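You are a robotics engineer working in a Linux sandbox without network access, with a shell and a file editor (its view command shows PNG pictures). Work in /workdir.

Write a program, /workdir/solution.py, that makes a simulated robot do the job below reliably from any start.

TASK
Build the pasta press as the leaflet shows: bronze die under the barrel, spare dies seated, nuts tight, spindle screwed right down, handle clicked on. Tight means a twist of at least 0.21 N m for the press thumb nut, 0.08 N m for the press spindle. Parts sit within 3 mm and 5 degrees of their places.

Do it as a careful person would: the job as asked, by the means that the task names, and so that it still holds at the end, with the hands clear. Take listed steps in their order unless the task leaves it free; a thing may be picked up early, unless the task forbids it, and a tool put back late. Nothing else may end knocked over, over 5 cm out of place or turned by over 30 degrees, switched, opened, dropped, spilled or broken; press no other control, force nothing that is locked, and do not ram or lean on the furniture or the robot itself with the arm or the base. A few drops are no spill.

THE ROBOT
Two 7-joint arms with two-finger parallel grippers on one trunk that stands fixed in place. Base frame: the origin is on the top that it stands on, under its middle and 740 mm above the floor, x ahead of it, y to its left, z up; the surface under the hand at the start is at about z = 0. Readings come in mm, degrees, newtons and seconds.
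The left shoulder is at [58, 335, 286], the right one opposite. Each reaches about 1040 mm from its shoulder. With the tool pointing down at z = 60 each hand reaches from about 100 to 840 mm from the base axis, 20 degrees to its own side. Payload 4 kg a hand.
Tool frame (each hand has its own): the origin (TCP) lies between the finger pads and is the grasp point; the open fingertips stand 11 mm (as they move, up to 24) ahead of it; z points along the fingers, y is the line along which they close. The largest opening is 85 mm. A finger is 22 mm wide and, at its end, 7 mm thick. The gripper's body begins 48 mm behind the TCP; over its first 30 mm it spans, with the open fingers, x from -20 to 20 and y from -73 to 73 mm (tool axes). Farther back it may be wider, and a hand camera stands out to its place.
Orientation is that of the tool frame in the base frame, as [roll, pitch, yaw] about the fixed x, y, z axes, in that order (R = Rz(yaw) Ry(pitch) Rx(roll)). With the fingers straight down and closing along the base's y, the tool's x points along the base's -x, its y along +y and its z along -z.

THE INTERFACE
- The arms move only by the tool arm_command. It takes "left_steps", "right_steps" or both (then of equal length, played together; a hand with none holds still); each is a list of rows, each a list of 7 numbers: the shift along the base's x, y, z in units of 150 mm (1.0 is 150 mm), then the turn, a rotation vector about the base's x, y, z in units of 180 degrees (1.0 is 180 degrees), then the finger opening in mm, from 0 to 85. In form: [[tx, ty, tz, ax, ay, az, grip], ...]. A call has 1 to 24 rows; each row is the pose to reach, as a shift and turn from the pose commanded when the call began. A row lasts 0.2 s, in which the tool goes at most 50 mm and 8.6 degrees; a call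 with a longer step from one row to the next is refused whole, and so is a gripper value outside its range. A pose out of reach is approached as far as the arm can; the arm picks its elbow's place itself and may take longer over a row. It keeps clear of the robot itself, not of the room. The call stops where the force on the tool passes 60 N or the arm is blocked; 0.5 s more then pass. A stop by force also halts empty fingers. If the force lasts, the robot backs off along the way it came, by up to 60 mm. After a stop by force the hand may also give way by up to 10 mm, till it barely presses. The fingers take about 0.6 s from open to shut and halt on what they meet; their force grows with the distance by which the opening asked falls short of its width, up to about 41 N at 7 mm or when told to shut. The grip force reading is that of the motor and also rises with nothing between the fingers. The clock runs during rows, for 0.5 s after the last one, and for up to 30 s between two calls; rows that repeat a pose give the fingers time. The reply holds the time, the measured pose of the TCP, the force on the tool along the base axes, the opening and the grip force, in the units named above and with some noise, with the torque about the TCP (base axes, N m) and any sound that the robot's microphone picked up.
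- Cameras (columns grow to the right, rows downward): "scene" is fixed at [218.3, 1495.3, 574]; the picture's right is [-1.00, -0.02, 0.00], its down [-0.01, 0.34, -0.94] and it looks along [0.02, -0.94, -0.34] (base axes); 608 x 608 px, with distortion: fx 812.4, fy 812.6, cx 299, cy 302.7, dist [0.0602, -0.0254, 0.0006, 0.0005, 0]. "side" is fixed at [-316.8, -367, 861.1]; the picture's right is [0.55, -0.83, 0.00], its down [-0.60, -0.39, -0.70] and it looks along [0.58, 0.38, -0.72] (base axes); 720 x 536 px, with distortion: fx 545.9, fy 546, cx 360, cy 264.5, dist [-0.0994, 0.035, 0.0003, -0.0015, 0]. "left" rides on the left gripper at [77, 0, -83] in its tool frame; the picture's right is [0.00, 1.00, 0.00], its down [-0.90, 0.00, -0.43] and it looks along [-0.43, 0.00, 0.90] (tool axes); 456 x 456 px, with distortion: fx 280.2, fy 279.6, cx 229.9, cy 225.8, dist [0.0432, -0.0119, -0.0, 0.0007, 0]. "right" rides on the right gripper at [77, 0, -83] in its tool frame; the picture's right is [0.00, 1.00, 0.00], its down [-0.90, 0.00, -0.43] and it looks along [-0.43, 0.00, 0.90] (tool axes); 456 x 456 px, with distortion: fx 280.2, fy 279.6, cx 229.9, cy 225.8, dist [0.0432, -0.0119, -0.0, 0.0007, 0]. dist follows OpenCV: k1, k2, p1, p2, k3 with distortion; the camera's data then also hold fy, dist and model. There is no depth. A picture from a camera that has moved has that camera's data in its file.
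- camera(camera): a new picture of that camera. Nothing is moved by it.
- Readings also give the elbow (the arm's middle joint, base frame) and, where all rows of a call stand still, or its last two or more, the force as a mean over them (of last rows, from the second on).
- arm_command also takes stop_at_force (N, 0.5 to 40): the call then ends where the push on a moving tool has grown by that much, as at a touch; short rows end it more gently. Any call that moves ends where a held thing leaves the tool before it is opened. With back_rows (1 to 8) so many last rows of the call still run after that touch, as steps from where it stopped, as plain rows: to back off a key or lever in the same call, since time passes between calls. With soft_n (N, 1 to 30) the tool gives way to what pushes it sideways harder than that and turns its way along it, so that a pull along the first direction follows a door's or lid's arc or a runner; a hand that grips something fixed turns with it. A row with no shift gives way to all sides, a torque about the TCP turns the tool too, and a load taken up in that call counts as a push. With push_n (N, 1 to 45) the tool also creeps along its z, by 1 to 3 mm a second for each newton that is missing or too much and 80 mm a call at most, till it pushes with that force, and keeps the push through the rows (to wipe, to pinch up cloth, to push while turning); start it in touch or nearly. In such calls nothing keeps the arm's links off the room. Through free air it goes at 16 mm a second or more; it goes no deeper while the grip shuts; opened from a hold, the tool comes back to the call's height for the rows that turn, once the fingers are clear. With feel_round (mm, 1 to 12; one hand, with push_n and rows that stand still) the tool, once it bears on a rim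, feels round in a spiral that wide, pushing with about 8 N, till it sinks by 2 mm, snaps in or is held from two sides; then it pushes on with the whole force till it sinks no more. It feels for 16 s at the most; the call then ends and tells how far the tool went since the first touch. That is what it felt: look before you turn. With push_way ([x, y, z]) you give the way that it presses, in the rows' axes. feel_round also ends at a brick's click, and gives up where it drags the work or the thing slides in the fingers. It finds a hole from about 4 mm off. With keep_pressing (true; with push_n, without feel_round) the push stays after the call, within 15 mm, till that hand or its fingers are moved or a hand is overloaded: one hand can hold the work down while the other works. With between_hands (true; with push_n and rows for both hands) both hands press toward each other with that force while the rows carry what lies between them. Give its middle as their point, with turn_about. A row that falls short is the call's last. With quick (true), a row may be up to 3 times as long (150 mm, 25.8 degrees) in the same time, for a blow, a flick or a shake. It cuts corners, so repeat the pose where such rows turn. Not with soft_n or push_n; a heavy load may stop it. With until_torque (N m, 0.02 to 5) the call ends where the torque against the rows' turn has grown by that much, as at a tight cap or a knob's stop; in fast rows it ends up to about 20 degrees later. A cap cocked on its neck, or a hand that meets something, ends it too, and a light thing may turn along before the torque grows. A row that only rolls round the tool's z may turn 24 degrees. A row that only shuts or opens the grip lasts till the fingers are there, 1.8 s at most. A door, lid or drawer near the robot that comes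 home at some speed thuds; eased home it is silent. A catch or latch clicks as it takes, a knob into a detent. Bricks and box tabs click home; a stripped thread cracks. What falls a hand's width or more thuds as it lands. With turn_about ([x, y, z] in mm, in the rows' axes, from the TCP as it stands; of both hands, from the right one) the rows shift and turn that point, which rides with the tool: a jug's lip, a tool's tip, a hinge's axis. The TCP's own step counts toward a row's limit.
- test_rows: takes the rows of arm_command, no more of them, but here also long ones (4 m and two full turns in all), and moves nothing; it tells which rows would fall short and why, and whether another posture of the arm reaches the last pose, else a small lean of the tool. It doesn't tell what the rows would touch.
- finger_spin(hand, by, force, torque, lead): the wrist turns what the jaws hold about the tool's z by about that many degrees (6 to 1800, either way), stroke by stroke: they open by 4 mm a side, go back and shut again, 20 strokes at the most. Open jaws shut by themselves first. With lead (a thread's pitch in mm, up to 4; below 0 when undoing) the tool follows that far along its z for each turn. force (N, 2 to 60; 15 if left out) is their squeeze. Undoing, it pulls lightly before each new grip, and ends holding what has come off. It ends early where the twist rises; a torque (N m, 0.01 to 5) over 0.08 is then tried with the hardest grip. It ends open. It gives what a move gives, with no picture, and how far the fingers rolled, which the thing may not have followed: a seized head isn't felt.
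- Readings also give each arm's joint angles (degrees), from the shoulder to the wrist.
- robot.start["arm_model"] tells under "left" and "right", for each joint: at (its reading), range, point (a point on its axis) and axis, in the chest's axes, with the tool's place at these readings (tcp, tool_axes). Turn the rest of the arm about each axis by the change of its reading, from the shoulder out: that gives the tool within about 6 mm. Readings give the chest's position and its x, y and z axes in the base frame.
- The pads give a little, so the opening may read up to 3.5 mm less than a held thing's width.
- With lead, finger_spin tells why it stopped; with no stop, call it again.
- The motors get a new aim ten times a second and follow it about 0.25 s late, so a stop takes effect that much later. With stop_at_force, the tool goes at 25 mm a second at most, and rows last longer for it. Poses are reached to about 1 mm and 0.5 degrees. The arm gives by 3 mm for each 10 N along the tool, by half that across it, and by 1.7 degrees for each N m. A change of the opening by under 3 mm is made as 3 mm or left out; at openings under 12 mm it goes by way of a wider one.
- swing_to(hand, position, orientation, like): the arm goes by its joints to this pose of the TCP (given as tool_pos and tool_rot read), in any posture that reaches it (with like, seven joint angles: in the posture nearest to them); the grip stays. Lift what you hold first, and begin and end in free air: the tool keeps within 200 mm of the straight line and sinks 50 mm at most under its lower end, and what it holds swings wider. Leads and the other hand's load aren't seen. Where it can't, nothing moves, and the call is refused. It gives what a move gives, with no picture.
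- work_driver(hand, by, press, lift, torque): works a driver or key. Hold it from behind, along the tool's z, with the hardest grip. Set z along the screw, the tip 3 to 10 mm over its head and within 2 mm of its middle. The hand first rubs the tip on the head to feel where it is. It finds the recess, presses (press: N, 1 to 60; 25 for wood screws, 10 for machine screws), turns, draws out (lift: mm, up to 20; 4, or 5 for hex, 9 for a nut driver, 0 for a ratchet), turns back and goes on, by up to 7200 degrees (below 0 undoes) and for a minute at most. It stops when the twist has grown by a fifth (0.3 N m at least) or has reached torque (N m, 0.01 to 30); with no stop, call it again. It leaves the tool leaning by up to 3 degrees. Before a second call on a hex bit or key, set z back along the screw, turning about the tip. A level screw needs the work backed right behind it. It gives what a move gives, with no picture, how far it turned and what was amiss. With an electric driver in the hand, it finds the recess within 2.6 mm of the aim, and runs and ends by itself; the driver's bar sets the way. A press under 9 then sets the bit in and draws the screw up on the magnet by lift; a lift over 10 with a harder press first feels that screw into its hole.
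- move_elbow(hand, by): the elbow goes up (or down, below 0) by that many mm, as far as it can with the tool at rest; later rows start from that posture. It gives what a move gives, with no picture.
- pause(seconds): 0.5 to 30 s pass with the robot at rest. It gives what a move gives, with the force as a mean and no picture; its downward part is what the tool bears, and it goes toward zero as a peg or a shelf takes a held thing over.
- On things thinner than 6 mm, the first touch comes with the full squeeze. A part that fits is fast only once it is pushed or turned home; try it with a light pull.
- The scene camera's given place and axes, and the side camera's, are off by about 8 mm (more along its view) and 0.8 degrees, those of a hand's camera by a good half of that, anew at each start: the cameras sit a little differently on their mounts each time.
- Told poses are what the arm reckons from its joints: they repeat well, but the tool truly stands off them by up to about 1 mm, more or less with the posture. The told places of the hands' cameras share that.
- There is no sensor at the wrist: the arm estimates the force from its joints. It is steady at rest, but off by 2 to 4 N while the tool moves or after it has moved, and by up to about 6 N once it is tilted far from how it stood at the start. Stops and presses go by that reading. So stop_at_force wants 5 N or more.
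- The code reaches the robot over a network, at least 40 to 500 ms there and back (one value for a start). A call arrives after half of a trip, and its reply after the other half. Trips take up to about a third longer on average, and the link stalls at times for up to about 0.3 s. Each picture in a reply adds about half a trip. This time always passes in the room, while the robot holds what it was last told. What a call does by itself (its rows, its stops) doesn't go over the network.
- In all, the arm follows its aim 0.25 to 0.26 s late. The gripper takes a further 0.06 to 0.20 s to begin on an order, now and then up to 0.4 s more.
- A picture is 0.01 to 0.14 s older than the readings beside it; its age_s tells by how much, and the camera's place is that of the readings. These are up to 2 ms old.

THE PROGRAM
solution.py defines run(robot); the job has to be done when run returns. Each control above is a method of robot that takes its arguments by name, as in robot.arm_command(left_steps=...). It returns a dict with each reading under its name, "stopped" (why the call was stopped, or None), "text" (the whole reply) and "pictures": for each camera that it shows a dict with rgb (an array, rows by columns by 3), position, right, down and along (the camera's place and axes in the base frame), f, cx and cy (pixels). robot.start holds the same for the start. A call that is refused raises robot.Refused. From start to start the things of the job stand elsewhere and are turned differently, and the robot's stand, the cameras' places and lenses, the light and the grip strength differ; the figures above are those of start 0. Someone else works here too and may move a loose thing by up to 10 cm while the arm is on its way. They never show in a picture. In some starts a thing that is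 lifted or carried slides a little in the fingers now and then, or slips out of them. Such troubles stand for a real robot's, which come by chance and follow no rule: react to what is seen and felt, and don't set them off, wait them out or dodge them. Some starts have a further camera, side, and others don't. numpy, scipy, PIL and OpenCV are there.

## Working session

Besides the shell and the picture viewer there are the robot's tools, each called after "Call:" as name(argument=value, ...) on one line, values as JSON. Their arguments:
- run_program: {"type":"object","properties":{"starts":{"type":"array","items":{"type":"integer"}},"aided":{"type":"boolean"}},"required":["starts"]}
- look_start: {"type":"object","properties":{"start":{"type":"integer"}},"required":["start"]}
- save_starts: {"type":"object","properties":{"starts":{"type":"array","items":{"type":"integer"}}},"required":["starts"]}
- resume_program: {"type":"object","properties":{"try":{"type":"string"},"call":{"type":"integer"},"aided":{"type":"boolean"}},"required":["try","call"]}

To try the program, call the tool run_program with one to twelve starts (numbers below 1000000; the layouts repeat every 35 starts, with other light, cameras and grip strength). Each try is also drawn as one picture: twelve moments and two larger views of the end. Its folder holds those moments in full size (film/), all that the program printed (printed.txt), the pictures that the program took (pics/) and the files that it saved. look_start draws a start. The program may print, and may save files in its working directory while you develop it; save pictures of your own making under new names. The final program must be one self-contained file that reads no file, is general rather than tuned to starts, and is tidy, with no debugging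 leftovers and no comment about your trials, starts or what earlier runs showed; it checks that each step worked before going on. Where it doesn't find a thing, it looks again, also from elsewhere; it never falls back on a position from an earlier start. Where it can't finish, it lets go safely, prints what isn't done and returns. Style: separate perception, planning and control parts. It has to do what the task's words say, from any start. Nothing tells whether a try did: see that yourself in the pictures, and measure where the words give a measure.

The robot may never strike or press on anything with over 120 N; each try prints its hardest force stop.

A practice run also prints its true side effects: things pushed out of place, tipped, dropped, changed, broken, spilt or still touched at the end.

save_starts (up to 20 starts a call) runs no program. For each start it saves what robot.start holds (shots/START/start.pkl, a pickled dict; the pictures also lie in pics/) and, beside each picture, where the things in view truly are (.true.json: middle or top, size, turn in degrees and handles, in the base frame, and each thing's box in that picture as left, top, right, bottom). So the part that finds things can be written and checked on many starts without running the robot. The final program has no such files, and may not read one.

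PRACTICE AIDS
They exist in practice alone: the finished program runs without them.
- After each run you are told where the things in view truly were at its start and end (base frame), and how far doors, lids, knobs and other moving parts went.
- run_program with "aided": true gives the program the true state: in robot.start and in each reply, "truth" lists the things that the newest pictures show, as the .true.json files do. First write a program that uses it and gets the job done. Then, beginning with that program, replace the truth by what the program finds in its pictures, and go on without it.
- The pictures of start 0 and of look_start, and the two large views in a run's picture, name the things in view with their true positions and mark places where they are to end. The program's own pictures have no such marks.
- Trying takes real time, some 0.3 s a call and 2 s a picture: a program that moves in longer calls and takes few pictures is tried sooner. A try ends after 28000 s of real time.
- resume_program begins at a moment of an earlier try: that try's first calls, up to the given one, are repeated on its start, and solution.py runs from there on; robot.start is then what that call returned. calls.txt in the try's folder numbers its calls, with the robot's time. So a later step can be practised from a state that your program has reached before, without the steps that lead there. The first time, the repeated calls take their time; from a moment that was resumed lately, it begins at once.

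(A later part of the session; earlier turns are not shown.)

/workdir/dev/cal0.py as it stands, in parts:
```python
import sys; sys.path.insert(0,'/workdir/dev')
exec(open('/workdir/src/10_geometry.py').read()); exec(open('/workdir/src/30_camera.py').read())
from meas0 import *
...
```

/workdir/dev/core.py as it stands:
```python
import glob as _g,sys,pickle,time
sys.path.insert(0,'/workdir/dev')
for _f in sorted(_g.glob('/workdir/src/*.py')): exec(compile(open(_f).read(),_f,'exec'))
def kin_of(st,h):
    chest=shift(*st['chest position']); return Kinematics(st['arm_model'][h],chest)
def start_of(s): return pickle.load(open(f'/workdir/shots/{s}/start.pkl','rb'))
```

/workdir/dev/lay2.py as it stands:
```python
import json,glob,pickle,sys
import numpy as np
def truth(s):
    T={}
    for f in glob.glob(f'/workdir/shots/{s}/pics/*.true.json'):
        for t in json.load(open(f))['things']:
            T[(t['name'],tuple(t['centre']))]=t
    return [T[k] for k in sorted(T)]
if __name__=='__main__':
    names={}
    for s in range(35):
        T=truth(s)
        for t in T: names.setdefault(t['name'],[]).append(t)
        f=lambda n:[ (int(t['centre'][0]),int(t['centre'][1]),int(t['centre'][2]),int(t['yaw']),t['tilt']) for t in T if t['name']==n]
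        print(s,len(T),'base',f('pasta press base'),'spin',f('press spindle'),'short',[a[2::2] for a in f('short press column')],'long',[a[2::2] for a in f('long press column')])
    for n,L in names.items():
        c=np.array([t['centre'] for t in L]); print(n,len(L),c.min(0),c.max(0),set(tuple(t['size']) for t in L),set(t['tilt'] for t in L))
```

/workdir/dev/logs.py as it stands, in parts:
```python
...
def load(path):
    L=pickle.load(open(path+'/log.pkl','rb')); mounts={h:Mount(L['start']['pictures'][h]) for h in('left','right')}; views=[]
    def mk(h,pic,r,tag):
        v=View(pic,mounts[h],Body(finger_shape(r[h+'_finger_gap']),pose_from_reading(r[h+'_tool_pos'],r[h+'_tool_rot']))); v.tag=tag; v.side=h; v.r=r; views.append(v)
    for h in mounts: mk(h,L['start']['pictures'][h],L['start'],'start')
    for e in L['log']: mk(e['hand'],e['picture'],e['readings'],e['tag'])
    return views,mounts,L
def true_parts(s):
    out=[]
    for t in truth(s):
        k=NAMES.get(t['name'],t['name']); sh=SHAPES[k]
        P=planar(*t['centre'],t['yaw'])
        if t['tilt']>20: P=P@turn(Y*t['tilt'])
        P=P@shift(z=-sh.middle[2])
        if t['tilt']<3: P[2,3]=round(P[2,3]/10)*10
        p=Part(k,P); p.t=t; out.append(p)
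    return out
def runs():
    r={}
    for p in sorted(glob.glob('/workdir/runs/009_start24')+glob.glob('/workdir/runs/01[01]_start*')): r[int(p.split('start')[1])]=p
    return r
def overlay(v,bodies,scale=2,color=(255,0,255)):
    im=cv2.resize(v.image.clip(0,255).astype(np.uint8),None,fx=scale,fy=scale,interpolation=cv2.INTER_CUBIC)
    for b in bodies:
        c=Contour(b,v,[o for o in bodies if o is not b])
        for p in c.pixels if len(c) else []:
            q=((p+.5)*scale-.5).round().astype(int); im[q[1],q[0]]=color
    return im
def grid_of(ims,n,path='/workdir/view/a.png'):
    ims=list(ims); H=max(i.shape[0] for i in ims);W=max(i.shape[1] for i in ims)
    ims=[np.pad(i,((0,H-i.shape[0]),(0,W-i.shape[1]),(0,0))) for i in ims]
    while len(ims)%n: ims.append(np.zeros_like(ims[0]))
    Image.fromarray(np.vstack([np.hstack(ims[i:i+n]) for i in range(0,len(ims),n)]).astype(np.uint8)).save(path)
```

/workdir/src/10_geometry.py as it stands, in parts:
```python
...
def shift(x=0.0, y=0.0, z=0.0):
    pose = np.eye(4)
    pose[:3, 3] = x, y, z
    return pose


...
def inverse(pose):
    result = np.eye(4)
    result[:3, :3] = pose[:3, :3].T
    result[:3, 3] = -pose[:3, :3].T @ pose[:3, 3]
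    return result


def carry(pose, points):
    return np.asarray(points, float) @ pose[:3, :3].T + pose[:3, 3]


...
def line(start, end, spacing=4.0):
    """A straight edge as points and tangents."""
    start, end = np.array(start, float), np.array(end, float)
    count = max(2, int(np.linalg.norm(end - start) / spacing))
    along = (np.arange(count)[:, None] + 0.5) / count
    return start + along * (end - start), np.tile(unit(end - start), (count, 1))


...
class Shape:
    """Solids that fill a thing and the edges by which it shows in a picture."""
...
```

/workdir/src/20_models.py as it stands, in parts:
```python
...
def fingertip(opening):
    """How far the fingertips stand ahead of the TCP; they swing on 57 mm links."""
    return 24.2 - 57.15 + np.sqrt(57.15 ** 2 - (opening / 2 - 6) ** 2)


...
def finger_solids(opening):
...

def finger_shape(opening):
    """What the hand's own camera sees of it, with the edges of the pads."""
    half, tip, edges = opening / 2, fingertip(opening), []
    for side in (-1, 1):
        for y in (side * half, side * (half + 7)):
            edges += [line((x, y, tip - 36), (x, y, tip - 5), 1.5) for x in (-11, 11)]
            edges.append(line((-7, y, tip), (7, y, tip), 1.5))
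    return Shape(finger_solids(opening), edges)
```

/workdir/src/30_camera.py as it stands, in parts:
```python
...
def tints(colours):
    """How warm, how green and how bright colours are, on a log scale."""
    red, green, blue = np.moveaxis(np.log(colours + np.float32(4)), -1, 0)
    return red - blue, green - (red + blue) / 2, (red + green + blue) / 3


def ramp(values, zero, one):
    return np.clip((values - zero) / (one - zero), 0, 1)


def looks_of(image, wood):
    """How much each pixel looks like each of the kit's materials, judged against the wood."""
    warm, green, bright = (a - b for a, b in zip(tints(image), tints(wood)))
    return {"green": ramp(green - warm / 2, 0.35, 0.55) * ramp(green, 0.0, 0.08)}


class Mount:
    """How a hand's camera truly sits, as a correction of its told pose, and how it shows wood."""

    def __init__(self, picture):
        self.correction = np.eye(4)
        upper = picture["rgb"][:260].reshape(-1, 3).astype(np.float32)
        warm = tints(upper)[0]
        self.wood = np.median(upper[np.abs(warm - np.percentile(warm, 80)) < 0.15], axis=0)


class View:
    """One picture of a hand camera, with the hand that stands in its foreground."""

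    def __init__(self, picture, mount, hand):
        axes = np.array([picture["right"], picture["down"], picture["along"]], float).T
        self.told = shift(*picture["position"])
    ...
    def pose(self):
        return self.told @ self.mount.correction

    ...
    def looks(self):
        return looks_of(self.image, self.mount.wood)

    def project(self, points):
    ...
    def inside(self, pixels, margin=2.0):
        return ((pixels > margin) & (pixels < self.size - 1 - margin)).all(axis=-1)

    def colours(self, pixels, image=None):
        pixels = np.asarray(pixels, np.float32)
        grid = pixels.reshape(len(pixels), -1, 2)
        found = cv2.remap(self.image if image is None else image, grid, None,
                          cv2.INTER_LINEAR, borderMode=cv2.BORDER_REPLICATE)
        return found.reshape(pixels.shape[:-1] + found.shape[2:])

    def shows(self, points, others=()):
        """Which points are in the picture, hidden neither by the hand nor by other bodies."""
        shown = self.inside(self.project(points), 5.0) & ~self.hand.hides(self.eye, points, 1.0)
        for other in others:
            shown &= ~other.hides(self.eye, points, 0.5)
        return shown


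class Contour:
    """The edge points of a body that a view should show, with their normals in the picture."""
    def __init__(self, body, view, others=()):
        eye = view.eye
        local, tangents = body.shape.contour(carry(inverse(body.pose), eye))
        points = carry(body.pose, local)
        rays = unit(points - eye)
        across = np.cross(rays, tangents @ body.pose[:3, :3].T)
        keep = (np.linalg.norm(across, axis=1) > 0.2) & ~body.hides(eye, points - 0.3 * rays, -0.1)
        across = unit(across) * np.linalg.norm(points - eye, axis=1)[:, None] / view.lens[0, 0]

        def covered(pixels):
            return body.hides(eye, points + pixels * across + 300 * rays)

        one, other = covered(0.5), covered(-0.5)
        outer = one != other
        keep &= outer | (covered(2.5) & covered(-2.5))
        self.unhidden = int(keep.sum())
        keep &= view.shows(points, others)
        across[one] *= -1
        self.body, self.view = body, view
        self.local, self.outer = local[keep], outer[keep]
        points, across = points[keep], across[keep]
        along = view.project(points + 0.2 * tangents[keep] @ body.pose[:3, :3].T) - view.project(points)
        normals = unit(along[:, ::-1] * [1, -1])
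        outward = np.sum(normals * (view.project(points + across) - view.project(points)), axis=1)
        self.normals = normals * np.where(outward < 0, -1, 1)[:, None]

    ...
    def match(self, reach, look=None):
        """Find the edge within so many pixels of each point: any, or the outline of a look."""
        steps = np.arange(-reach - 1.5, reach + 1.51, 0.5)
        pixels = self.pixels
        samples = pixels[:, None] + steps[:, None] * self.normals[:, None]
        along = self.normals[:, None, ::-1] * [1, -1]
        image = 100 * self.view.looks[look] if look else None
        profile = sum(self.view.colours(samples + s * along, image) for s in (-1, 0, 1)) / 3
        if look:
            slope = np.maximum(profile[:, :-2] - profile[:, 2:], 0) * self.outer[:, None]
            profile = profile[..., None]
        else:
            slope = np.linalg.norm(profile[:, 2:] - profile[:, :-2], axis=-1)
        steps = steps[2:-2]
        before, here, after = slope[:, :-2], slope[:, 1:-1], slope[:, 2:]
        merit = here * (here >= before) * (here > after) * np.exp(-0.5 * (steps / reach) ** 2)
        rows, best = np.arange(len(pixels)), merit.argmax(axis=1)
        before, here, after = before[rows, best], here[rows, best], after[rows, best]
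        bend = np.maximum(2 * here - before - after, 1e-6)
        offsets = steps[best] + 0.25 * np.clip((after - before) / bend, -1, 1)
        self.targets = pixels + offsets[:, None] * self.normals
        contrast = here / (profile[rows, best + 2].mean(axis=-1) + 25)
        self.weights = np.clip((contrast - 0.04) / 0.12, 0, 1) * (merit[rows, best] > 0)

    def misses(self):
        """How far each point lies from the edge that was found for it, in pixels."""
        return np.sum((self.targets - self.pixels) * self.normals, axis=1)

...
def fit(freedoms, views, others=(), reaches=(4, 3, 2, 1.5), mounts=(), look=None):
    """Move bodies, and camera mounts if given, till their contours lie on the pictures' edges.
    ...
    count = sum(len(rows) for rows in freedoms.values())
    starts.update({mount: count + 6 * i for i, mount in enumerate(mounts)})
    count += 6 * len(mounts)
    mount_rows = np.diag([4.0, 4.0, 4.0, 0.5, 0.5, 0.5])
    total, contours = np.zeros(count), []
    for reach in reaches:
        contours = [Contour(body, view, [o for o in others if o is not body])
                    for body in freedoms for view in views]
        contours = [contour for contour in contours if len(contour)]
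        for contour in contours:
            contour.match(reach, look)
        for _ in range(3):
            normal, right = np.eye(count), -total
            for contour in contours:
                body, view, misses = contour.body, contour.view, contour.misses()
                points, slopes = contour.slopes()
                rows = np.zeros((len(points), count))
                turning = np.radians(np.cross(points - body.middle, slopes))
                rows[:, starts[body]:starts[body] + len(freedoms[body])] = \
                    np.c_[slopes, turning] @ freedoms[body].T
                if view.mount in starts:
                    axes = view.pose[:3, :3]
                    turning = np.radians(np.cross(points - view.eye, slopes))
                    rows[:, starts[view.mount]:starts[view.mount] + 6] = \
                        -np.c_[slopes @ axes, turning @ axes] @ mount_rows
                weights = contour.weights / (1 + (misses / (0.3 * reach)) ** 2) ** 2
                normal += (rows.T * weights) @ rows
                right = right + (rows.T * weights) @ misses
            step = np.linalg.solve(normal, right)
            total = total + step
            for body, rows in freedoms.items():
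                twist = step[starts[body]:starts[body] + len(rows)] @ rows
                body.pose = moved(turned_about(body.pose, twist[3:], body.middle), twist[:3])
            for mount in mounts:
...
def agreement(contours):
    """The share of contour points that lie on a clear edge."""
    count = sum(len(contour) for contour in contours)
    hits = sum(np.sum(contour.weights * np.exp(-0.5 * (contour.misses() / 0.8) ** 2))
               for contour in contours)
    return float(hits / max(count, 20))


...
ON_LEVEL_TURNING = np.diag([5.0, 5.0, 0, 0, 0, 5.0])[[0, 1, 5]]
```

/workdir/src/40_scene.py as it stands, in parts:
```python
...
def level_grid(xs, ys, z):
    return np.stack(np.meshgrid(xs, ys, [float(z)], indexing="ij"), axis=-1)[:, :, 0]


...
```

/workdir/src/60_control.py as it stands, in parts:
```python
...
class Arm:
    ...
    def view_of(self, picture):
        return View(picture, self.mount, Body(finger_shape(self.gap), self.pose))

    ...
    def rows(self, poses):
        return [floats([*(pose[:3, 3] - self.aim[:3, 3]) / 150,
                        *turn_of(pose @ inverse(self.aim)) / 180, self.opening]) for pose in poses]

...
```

View /workdir/view/a.png

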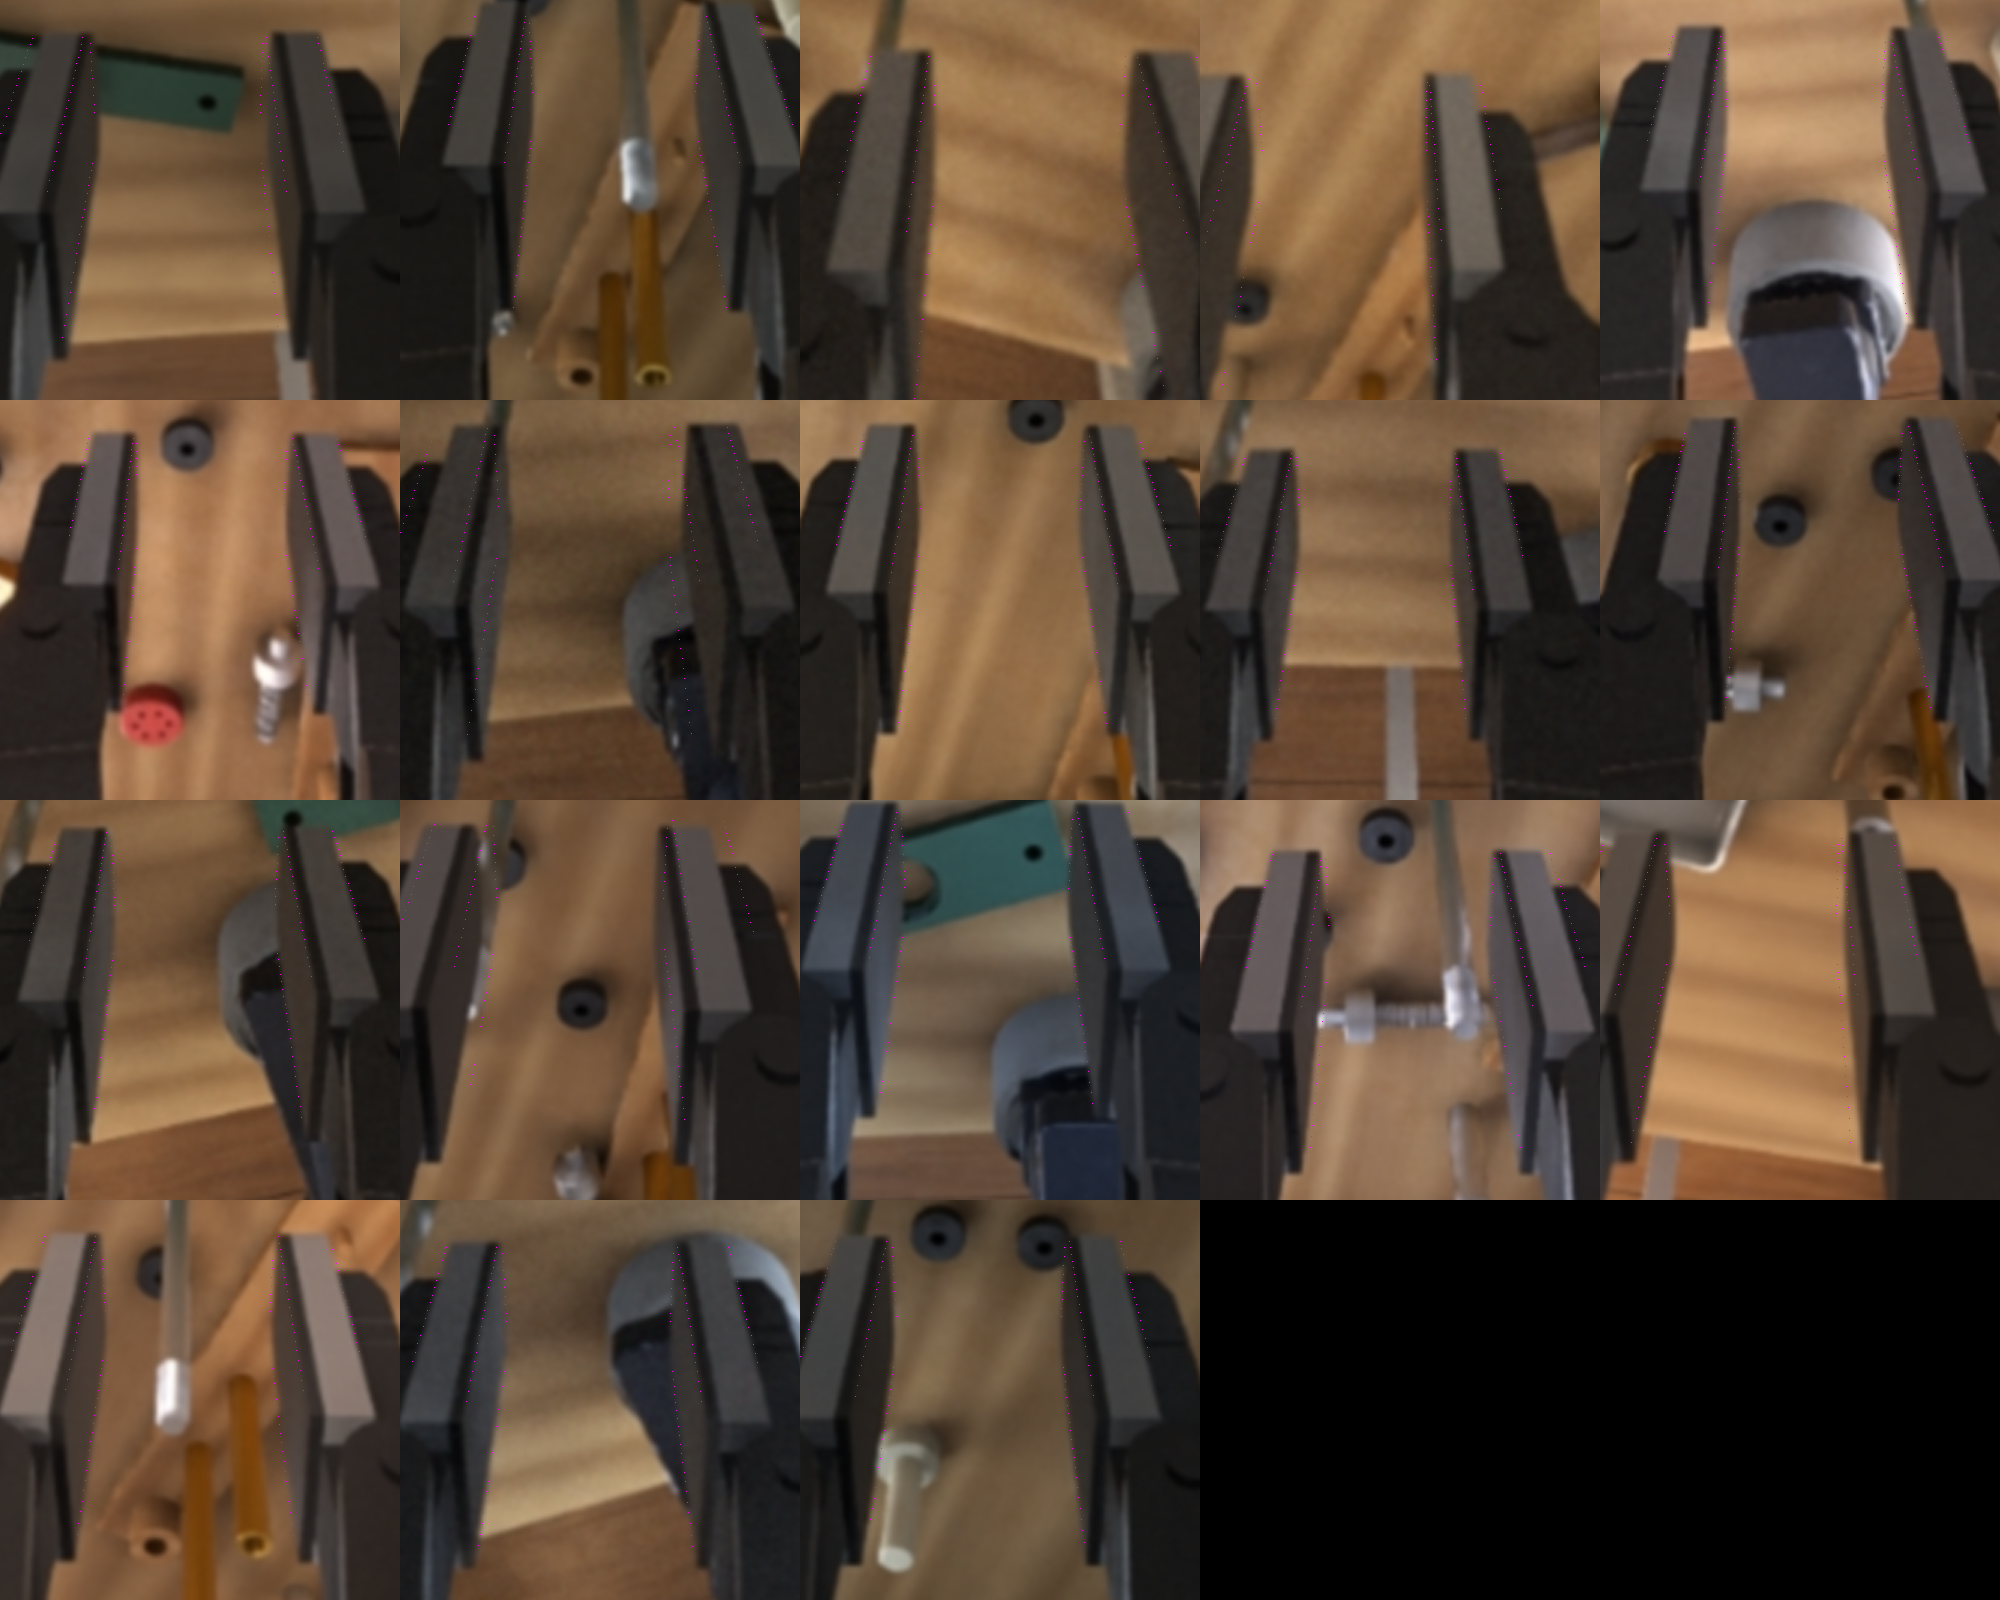

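```bash
cd /workdir; python3 - <<'E'
p='/workdir/src/30_camera.py'
s=open(p).read()
s=s.replace('''        keep &= view.shows(points, others)
''','''        keep &= view.inside(view.project(points)) if body is view.hand else view.shows(points, others)
''')
s=s.replace('''        contours = [contour for contour in contours if len(contour)]
        for contour in contours:
            contour.match(reach, look)
''','''        contours = [contour for contour in contours if len(contour)]
        for contour in contours:
            contour.match(reach, look)
        for view in views if mounts and not look else ():
            contours.append(Contour(view.hand, view))
            contours[-1].match(2 * reach - 1)
''')
s=s.replace('''                turning = np.radians(np.cross(points - body.middle, slopes))
                rows[:, starts[body]:starts[body] + len(freedoms[body])] = \\
                    np.c_[slopes, turning] @ freedoms[body].T
''','''                if body in freedoms:
                    turning = np.radians(np.cross(points - body.middle, slopes))
                    rows[:, starts[body]:starts[body] + len(freedoms[body])] = \\
                        np.c_[slopes, turning] @ freedoms[body].T
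''')
s=s.replace("(1 + (misses / (0.3 * reach)) ** 2) ** 2","(1 + (misses / (0.4 * contour.reach)) ** 2) ** 2")
s=s.replace('''        steps = np.arange(-reach - 1.5, reach + 1.51, 0.5)
''','''        self.reach = reach
        steps = np.arange(-reach - 1.5, reach + 1.51, 0.5)
''')
open(p,'w').write(s)
p='/workdir/src/20_models.py'
s=open(p).read()
s=s[:s.index("def finger_shape")]+'''def finger_shape(opening):
    """What the hand's own camera sees of it, with the pads' edges that stand against the table."""
    half, tip, edges = opening / 2, fingertip(opening), []
    for side in (-1, 1):
        inner, outer = side * half, side * (half + 7)
        edges += [line((-11, inner, tip - 34), (-11, inner, tip - 6), 2.5),
                  line((-5, inner, tip), (9, inner, tip), 2.5),
                  line((11, inner + side, tip), (11, outer - side, tip), 0.6),
                  line((11, outer, tip - 7), (11, outer, tip - 1), 2.0)]
    return Shape(finger_solids(opening), edges)
'''
open(p,'w').write(s)
E
cat > dev/t4.py <<'E'
exec(open('/workdir/dev/logs.py').read())
cal={}; ims=[]; FR={}
for s,p in runs().items():
    views,mounts,L=load(p); T=true_parts(s)
    G=[q for q in T if q.kind in('base','die plate','bridge')]
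    t=time.time(); M=list(mounts.values()); F={q:ON_LEVEL_TURNING for q in G}
    fit(F,views,T,(16,12,8,5),M,'green')
    C=fit(F,views,T,(6,5,4,3,2,2),M)
    a=[m.correction.copy() for m in M]
    cal[s]={h:m.correction.copy() for h,m in mounts.items()}
    for v in (views[8],views[16]):
        h=v.hand; im=overlay(v,[h],3)[750:1150,500:900]; ims.append(cv2.dilate(im,np.ones((2,2))))
    for c in C:
        if c.body is c.view.hand and len(c):
            g=round(c.view.r[c.view.side+'_finger_gap']/5)*5
            for l,m,w in zip(c.local,c.misses(),c.weights):
                k=('back' if l[0]<-10.9 else 'tipside' if l[0]<10 else 'tip' if l[2]>fingertip(g)-0.6 else 'outer')
                if w>.8: FR.setdefault((g,k),[]).append(m)
    ag=agreement([c for c in C if c.body in F]),agreement([c for c in C if c.body not in F])
    hands=[v.hand for v in views]
    C0=Contour.__init__
    def no(self,b,v,o=()):
        C0(self,b,v,o)
        if b is v.hand: self.local=self.local[:2]; self.outer=self.outer[:2]; self.normals=self.normals[:2]
    Contour.__init__=no
    C=fit(F,views,T,(2,2,2,1.5,1.5,1.5),M)
    Contour.__init__=C0
    print(s,np.round(ag,2),round(agreement(C),2),round(time.time()-t,1),[ (np.round(x[:3,3],1),np.round(m.correction[:3,3]-x[:3,3],1)) for x,m in zip(a,M)])
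pickle.dump(cal,open('dev/cal.pkl','wb'))
for k in sorted(FR): print(k,len(FR[k]),np.round(np.percentile(FR[k],[25,50,75]),2))
grid_of(ims[:10],5)
E
python3 dev/t4.py | sed 's/array//g'
```

```text
24 [0.71 0.56] 0.72 3.5 [(([2.2, 0.5, 5.2]), ([ 0.2,  0.1, -0.4])), (([-3.5,  3.1,  2.4]), ([ 0.1,  0.6, -0.8]))]
0 [0.61 0.46] 0.61 3.4 [(([-5.7,  1. , 19.5]), ([ 0.4, -0.3, -0.4])), (([ 7.4, -3.2,  4.4]), ([-0. ,  0.3, -1.1]))]
10 [0.71 0.47] 0.73 3.4 [(([-2.5, -2. , -2.2]), ([-0. ,  1.9, -1.4])), (([ -4.7,  -1.2, -13. ]), ([ 0.2,  0.3, -0.8]))]
2 [0.75 0.57] 0.76 3.4 [(([-0.6,  2.7,  7.8]), ([ 0.3, -0. , -0.4])), (([-2.1, -0.4,  0.4]), ([ 0.1,  1. , -0.8]))]
3 [0.7  0.51] 0.71 3.7 [(([ 2.1, -3.5, -8.8]), ([ 0.2,  0.5, -0.5])), (([-5.4,  2.6, -2.7]), ([ 0.1,  0.3, -0.2]))]
4 [0.68 0.52] 0.69 4.2 [(([-0.9,  0.4,  1.5]), ([ 0.1, -0.1,  0. ])), (([3. , 3.3, 7.2]), ([-0.7,  0.8, -0.1]))]
5 [0.66 0.35] 0.74 4.3 [(([-0.2,  3.6,  3.6]), ([ 0.1, -0.2, -0.1])), (([-8.6, -4.8,  0.2]), ([ 5.5,  4.3, -0.8]))]
6 [0.71 0.5 ] 0.72 4.3 [(([4.4, 0.5, 6. ]), ([ 0.2,  0.2, -0.5])), (([-0. ,  0.9,  3.1]), ([ 0.2,  0.2, -0.5]))]
7 [0.72 0.52] 0.73 4.0 [(([ 1.4, -0.7,  3.9]), ([ 0.2, -0. , -0.2])), (([1. , 0.9, 3.6]), ([-0.1,  0.2, -0.2]))]
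(25, 'back') 348 [-0.78 -0.31  0.12]
(25, 'outer') 56 [-1.2  -0.67 -0.11]
(25, 'tip') 98 [-3.59 -1.18 -0.17]
(25, 'tipside') 160 [-0.67 -0.14  0.23]
(55, 'back') 351 [-0.57 -0.34  0.05]
(55, 'outer') 68 [-0.93 -0.71 -0.08]
(55, 'tip') 119 [-3.67 -0.95 -0.21]
(55, 'tipside') 154 [-0.35 -0.    0.31]
(85, 'back') 2556 [-0.66 -0.3   0.04]
(85, 'outer') 512 [-1.4  -0.83 -0.2 ]
(85, 'tip') 680 [-2.23 -0.67 -0.04]
(85, 'tipside') 1155 [-0.56 -0.1   0.44]
```

View /workdir/view/a.png

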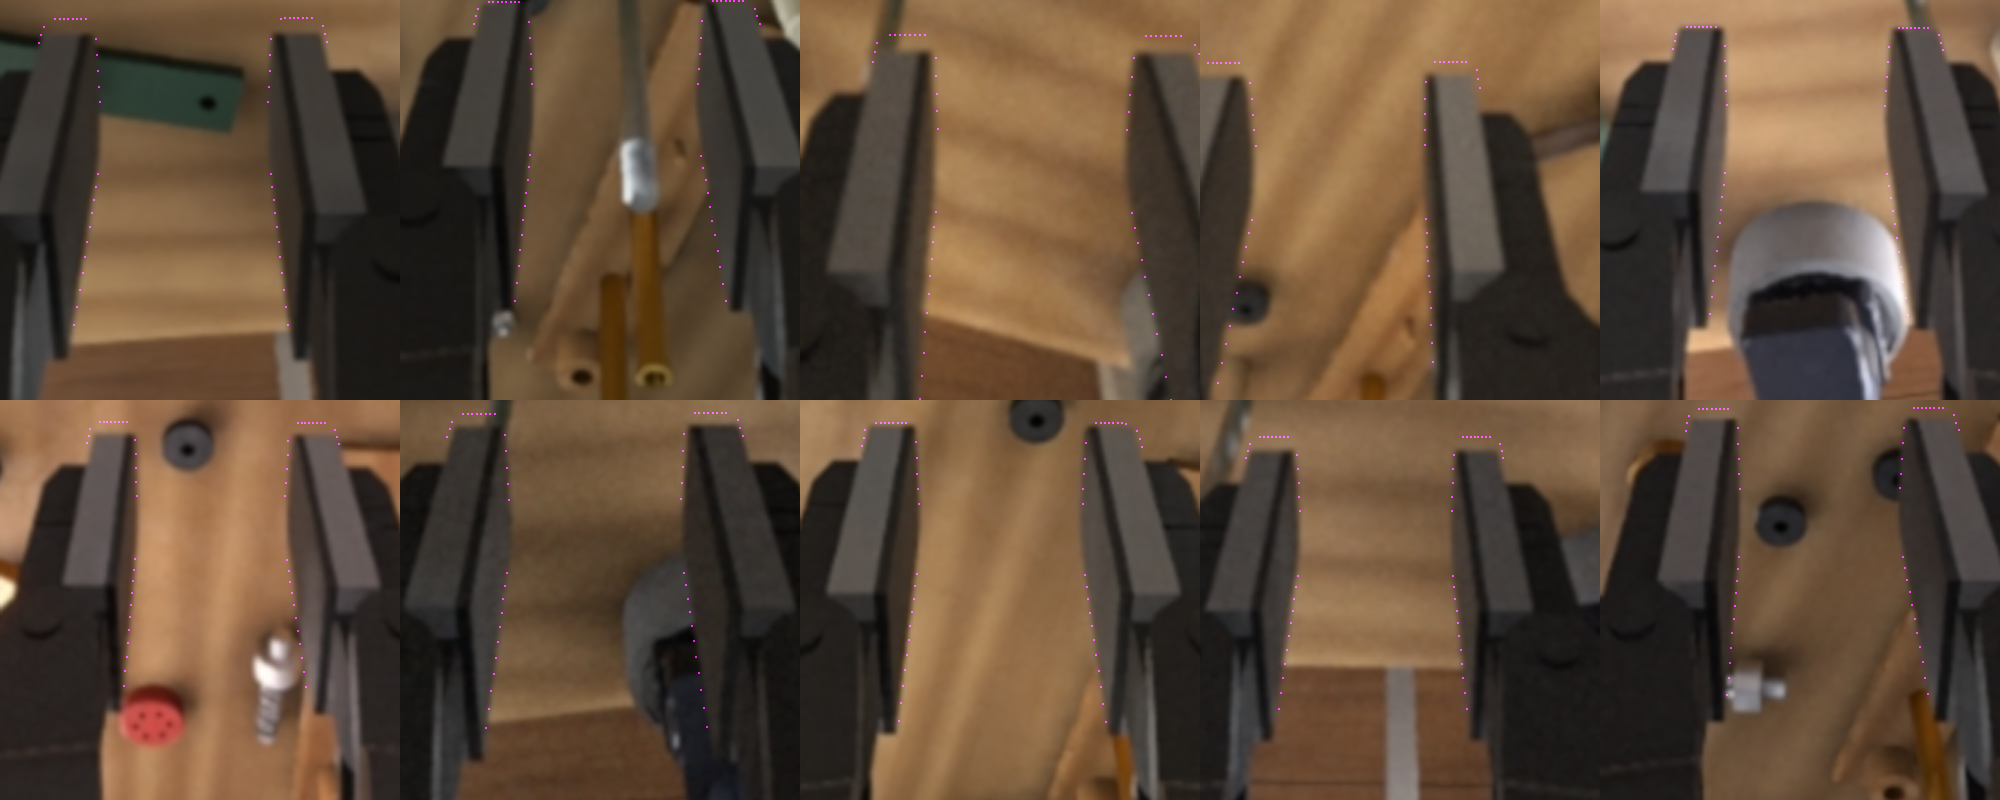

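```bash
cd /workdir; python3 - <<'E'
p='/workdir/src/30_camera.py'
s=open(p).read()
s=s.replace('''        for view in views if mounts and not look else ():
            contours.append(Contour(view.hand, view))
            contours[-1].match(2 * reach - 1)
''','')
s=s.replace('''                if body in freedoms:
                    turning = np.radians(np.cross(points - body.middle, slopes))
                    rows[:, starts[body]:starts[body] + len(freedoms[body])] = \\
                        np.c_[slopes, turning] @ freedoms[body].T
''','''                turning = np.radians(np.cross(points - body.middle, slopes))
                rows[:, starts[body]:starts[body] + len(freedoms[body])] = \\
                    np.c_[slopes, turning] @ freedoms[body].T
''')
open(p,'w').write(s)
E
cat > dev/t4.py <<'E'
exec(open('/workdir/dev/logs.py').read())
cal={}; ims=[]; FR={}
for s,p in runs().items():
    views,mounts,L=load(p); T=true_parts(s)
    G=[q for q in T if q.kind in('base','die plate','bridge')]
    t=time.time(); M=list(mounts.values()); F={q:ON_LEVEL_TURNING for q in G}
    fit(F,views,T,(16,12,8,5),M,'green')
    C=fit(F,views,T,(6,5,4,3,2,2),M)
    a=[m.correction.copy() for m in M]
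    C=fit(F,views,T,(2,2,1.5,1.5),M)
    cal[s]={h:m.correction.copy() for h,m in mounts.items()}
    out=[]
    for h in mounts:
        d=[]
        for v in views:
            if v.side==h and v.tag=='cal':
                P=v.hand.pose.copy(); v.hand.pose=P@shift(z=-2.8)
                fit({v.hand:np.c_[P[:3,:3].T*[[3],[3],[3]],np.zeros((3,3))]},[v],(),(8,6,4,3,2))
                d.append((inverse(P)@v.hand.pose)[:3,3]); v.hand.pose=P
        out.append(np.median(d,0).round(1))
    print(s,round(agreement(C),2),[ (np.round(m.correction[:3,3],1),np.round(m.correction[:3,3]-x[:3,3],1)) for x,m in zip(a,M)],'fingers',out)
pickle.dump(cal,open('dev/cal.pkl','wb'))
E
python3 dev/t4.py | sed 's/array//g'
```

```text
24 0.72 [(([2.4, 0.6, 4.8]), ([-0.1, -0. , -0. ])), (([-3.4,  3.7,  1.6]), ([ 0., -0., -0.]))] fingers [([ 0.2,  0.1, -3.9]), ([ 0.3,  0.1, -2.1])]
0 0.62 [(([-5.2,  0.8, 19.1]), ([-0., -0.,  0.])), (([ 6.7, -3.4,  3.1]), ([-0.1, -0. , -0.1]))] fingers [([ 0.3,  0.3, -3.3]), ([ 0.6, -0.5, -4. ])]
10 0.73 [(([-2.6, -0.1, -3.6]), ([-0.1,  0. , -0. ])), (([ -4.7,  -1. , -13.9]), ([ 0. , -0.1,  0.1]))] fingers [([ 0.6,  0.2, -4.2]), ([ 0. ,  0.1, -3.3])]
2 0.76 [(([-0.4,  2.7,  7.4]), ([-0.1, -0.1,  0. ])), (([-2. ,  0.5, -0.5]), ([ 0., -0.,  0.]))] fingers [([ 0.4,  0.2, -3.9]), ([-0.1,  0. , -1.8])]
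3 0.71 [(([ 2.3, -3. , -9.2]), ([-0.1,  0. , -0.1])), (([-5.4,  2.8, -2.9]), ([ 0.1, -0. ,  0. ]))] fingers [([-0.1,  0.1, -3.9]), ([-0. ,  0. , -1.5])]
4 0.69 [(([-0.8,  0.5,  1.4]), ([ 0. , -0.2,  0.1])), (([1.8, 4.8, 6.2]), ([0.2, 0.1, 0.3]))] fingers [([ 0. ,  0. , -3.2]), ([-0.8, -0.7, -4.7])]
5 0.74 [(([-0.2,  3.4,  3.5]), ([-0., -0.,  0.])), (([-3.1, -0.5, -0.6]), ([0., 0., 0.]))] fingers [([ 0.1,  0. , -3.2]), ([-0.4, -0.1, -3.8])]
6 0.72 [(([4.7, 0.7, 5.6]), ([-0.1, -0. , -0. ])), (([0.2, 1.1, 2.6]), ([-0.,  0., -0.]))] fingers [([ 0.4,  0.1, -4.3]), ([ 0. ,  0.2, -4.5])]
7 0.72 [(([ 1.6, -0.7,  3.8]), ([-0.1, -0.1,  0. ])), (([0.8, 1. , 3.3]), ([ 0. , -0.1,  0.1]))] fingers [([ 0.1,  0.2, -3.6]), ([-0.1, -0.1, -3.5])]
```

```bash
cd /workdir; python3 - <<'E'
p='/workdir/src/20_models.py'
s=open(p).read()
s=s[:s.index("def finger_shape")].rstrip()+'\n'
open(p,'w').write(s)
p='/workdir/src/30_camera.py'
s=open(p).read()
s=s.replace("view.inside(view.project(points)) if body is view.hand else view.shows(points, others)","view.shows(points, others)")
s=s.replace("0.4 * contour.reach","0.4 * reach").replace("        self.reach = reach\n","")
open(p,'w').write(s)
E
sed -i 's/Body(finger_shape(self.gap), self.pose)/Body(Shape(finger_solids(self.gap)), self.pose)/' src/60_control.py
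sed -i "s/finger_shape(r\[h+'_finger_gap'\])/Shape(finger_solids(r[h+'_finger_gap']))/" dev/logs.py
cat >> dev/logs.py <<'E'
def loadcal(s):
    views,mounts,L=load(runs()[s]); cal=pickle.load(open('/workdir/dev/cal.pkl','rb'))[s]
    for h in mounts: mounts[h].correction=cal[h]
    return views,mounts,L
E
cat > dev/t5.py <<'E'
exec(open('/workdir/dev/logs.py').read())
S={}; crops={}
def disk(r0,r1,z,n=40):
    g=np.random.default_rng(0); r=np.sqrt(g.uniform(r0**2,r1**2,n)); a=g.uniform(0,6.28,n); return np.c_[r*np.cos(a),r*np.sin(a),np.full(n,z)]
TOP={'white die':disk(0,17,15),'red die':disk(0,17,15),'bronze die':disk(0,17,15),'nut':disk(6,12,15),'short column':disk(7,8,62),'long column':disk(6.3,6.8,100),'piston':np.r_[disk(0,7,75),disk(11,16,15)],'barrel':disk(20.5,21.5,64),'dish':disk(0,24,12),'base':disk(0,60,14),'spindle':np.c_[np.zeros((30,2)),np.linspace(5,90,30)]}
for s in runs():
    views,mounts,L=loadcal(s); T=true_parts(s)
    for q in T:
        if q.kind in TOP:
          for v in views:
            P=carry(q.pose,TOP[q.kind]); ok=v.shows(P,[o for o in T if o is not q])
            if ok.mean()>.7 and np.linalg.norm(q.middle-v.eye)<560:
                f=np.array(tints(v.colours(v.project(P[ok]))))-np.array(tints(v.mount.wood))[:,None]
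                px=v.project(q.middle); w=v.image[max(0,int(px[1])-40):int(px[1])+40,max(0,int(px[0])-40):int(px[0])+40].reshape(-1,3)
                fw=np.array(tints(w))-np.array(tints(v.mount.wood))[:,None]; m=np.abs(fw[0])<.25
                if m.sum()<50: continue
                S.setdefault(q.kind,[]).append(np.r_[np.median(f,1),np.median(f[2])-np.median(fw[2][m])])
                S.setdefault('wood',[]).append(np.r_[fw[:,m][:,len(fw[0][m])//3],0])
    if s in(0,5,7,24):
        sv=[v for v in views if v.tag!='cal']
        xs=np.arange(760,-60,-2.);ys=np.arange(700,-720,-2.); g=level_grid(xs,ys,12)
        st=np.stack([np.where(v.shows(g.reshape(-1,3)).reshape(g.shape[:2])[...,None],v.colours(v.project(g))/v.mount.wood*[130,100,70],np.nan) for v in sv])
        crops[s]=np.nan_to_num(np.nanmedian(st,0)).clip(0,255)
for k,v in S.items():
    v=np.array(v); print(f'{k:13s}',len(v),*[np.percentile(v[:,i],[2,15,50,85,98]).round(2) for i in range(4)])
grid_of(crops.values(),2)
E
python3 dev/t5.py 2>/dev/null
```

```text
bronze die    52 [-0.57 -0.19  0.31  0.44  0.55] [-0.01  0.13  0.14  0.15  0.16] [-0.3  -0.12  0.46  0.76  1.04] [-0.4  -0.2   0.26  0.46  0.62]
wood          730 [-0.21 -0.12 -0.04  0.03  0.15] [-0.04 -0.02 -0.    0.01  0.02] [-0.62 -0.29 -0.01  0.21  0.42] [0. 0. 0. 0. 0.]
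dish          47 [-0.67 -0.64 -0.53 -0.49 -0.48] [-0.05 -0.05 -0.03 -0.03 -0.02] [0.11 0.2  0.42 0.52 0.58] [0.39 0.45 0.51 0.61 0.82]
long column   68 [-0.14  0.13  0.29  0.45  0.58] [0.1  0.13 0.15 0.19 0.22] [-0.54 -0.35 -0.16  0.17  0.62] [-0.44 -0.22 -0.07  0.18  0.49]
base          75 [-0.88 -0.85 -0.81 -0.77 -0.73] [0.09 0.14 0.18 0.21 0.23] [-0.59 -0.48 -0.37 -0.2  -0.01] [-0.57 -0.41 -0.3  -0.12  0.15]
barrel        37 [-0.6  -0.58 -0.53 -0.48 -0.43] [-0.06 -0.06 -0.05 -0.04 -0.04] [0.13 0.32 0.48 0.65 0.79] [0.14 0.25 0.45 0.66 0.76]
piston        39 [-0.53 -0.46 -0.44 -0.41 -0.4 ] [-0.03 -0.02 -0.01 -0.    0.  ] [0.23 0.5  0.63 0.76 0.96] [0.37 0.45 0.56 0.68 0.79]
spindle       32 [-0.39 -0.21 -0.08 -0.03  0.  ] [-0.05 -0.04 -0.01  0.    0.  ] [-0.35 -0.19 -0.04  0.06  0.19] [-0.21 -0.11 -0.04 -0.01  0.16]
nut           169 [-0.72 -0.67 -0.63 -0.61 -0.51] [-0.08 -0.07 -0.06 -0.05 -0.04] [-0.88 -0.69 -0.5  -0.27 -0.07] [-0.83 -0.69 -0.56 -0.39 -0.2 ]
red die       37 [-0.23 -0.08  0.22  0.43  0.51] [-0.49 -0.47 -0.42 -0.3  -0.25] [-0.34 -0.25 -0.03  0.36  0.49] [-0.36 -0.3  -0.17  0.11  0.18]
short column  96 [-0.76 -0.62 -0.57 -0.48  0.03] [-0.06 -0.06 -0.05 -0.04  0.  ] [-0.17  0.    0.32  0.63  0.88] [-0.04  0.14  0.39  0.58  0.71]
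white die     78 [-0.66 -0.64 -0.59 -0.56 -0.54] [-0.05 -0.05 -0.04 -0.03 -0.01] [0.52 0.75 0.84 0.91 1.08] [0.57 0.64 0.66 0.72 0.78]
```

View /workdir/view/a.png

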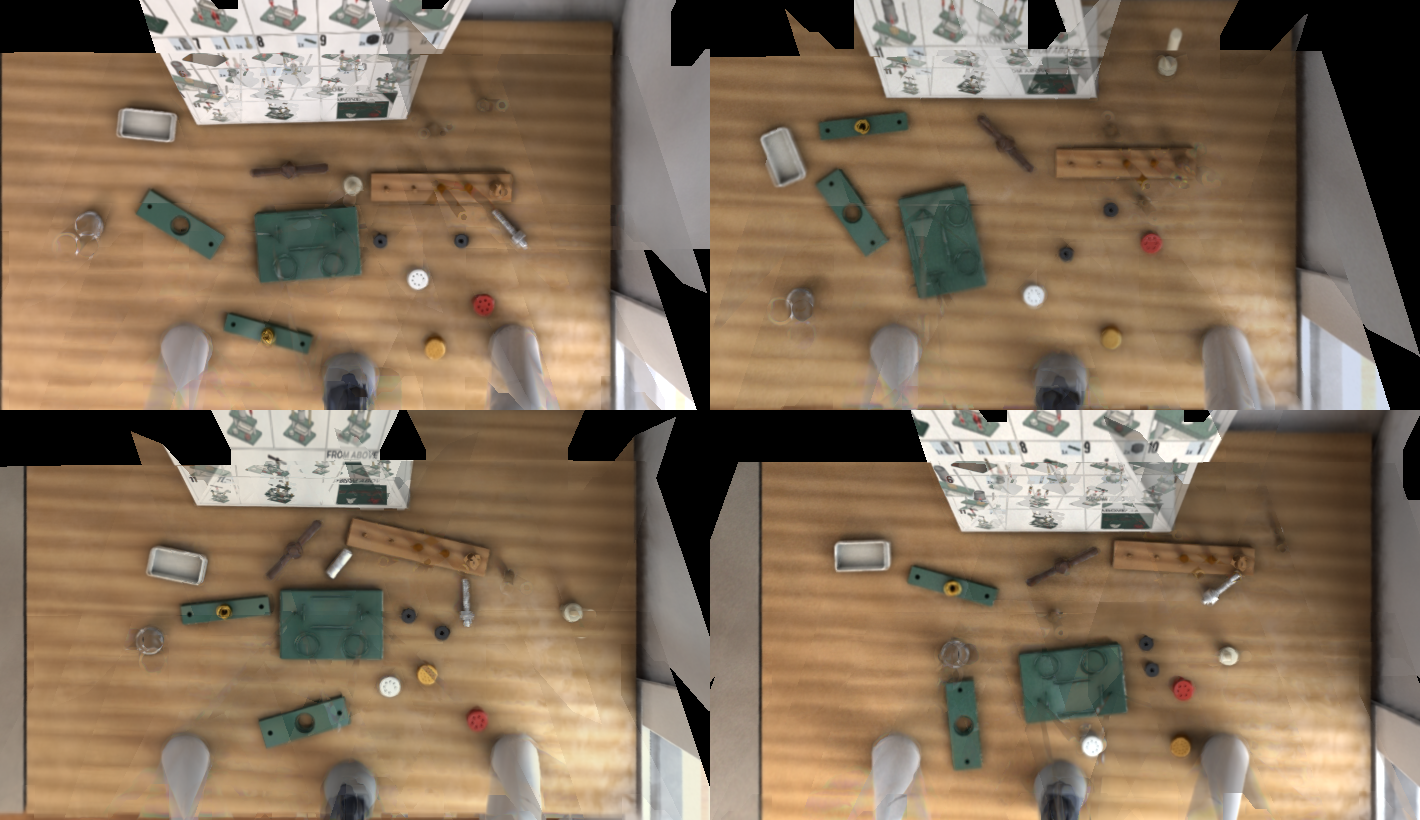

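```bash
cd /workdir; python3 - <<'E'
p='/workdir/src/30_camera.py'
s=open(p).read()
a=s.index("    warm, green, bright = (a - b"); b=s.index("class Mount:")
s=s[:a]+'''    warm, green, bright = (a - b for a, b in zip(tints(image), tints(wood)))
    wooden = ((np.abs(warm) < 0.2) & (np.abs(green) < 0.05)).astype(np.float32)
    around = [cv2.blur(layer, (61, 61)) for layer in (wooden * bright, wooden)]
    bright = bright - around[0] / (around[1] + 0.01)
    red = ramp(green, -0.15, -0.25)
    grey = ramp(warm, -0.22, -0.42) * ramp(green, 0.06, 0.02) * (1 - red)
    return {"green": ramp(green, 0.03, 0.1) * ramp(warm, -0.45, -0.65),
            "brass": ramp(green, 0.05, 0.12) * ramp(warm, -0.7, -0.5),
            "red": red,
            "brown": ramp(green, -0.04, -0.09) * ramp(bright, -0.05, -0.25)
            * ramp(warm, -0.55, -0.4) * (1 - red),
            "steel": grey * ramp(bright, -0.25, 0.0),
            "white": grey * ramp(bright, 0.1, 0.35),
            "black": grey * ramp(bright, -0.05, -0.25),
            "dark": ramp(bright, -0.1, -0.6),
            "pale": ramp(warm, -0.22, -0.42)}


'''+s[b:]
open(p,'w').write(s)
E
sed -i "s/P=P@turn(Y\*t\['tilt'\])/P=P@turn(X*t['tilt'])/" dev/logs.py
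cat > dev/t6.py <<'E'
exec(open('/workdir/dev/logs.py').read())
ims=[]
C={'green':(0,160,0),'brass':(255,220,0),'red':(255,0,0),'brown':(200,0,255),'steel':(0,110,255),'white':(255,145,0),'black':(0,255,255)}
for s,i in((5,10),(7,13),(0,13),(10,11)):
    views,mounts,L=loadcal(s); v=views[i]
    ims.append(v.image.clip(0,255)); ims.append(sum(v.looks[k][...,None]*np.array(c) for k,c in C.items()).clip(0,255))
grid_of(ims,4)
E
python3 dev/t6.py
cat > dev/t7.py <<'E'
exec(open('/workdir/dev/logs.py').read())
ims=[]
for s,i in((24,2),(24,13),(0,2),(5,13),(7,2),(2,13)):
    views,mounts,L=loadcal(s); v=views[i]
    ims.append(cv2.resize(v.image.clip(0,255),None,fx=1.4,fy=1.4))
grid_of(ims,3,'/workdir/view/b.png')
E
python3 dev/t7.py
```

```text
(no output)
```

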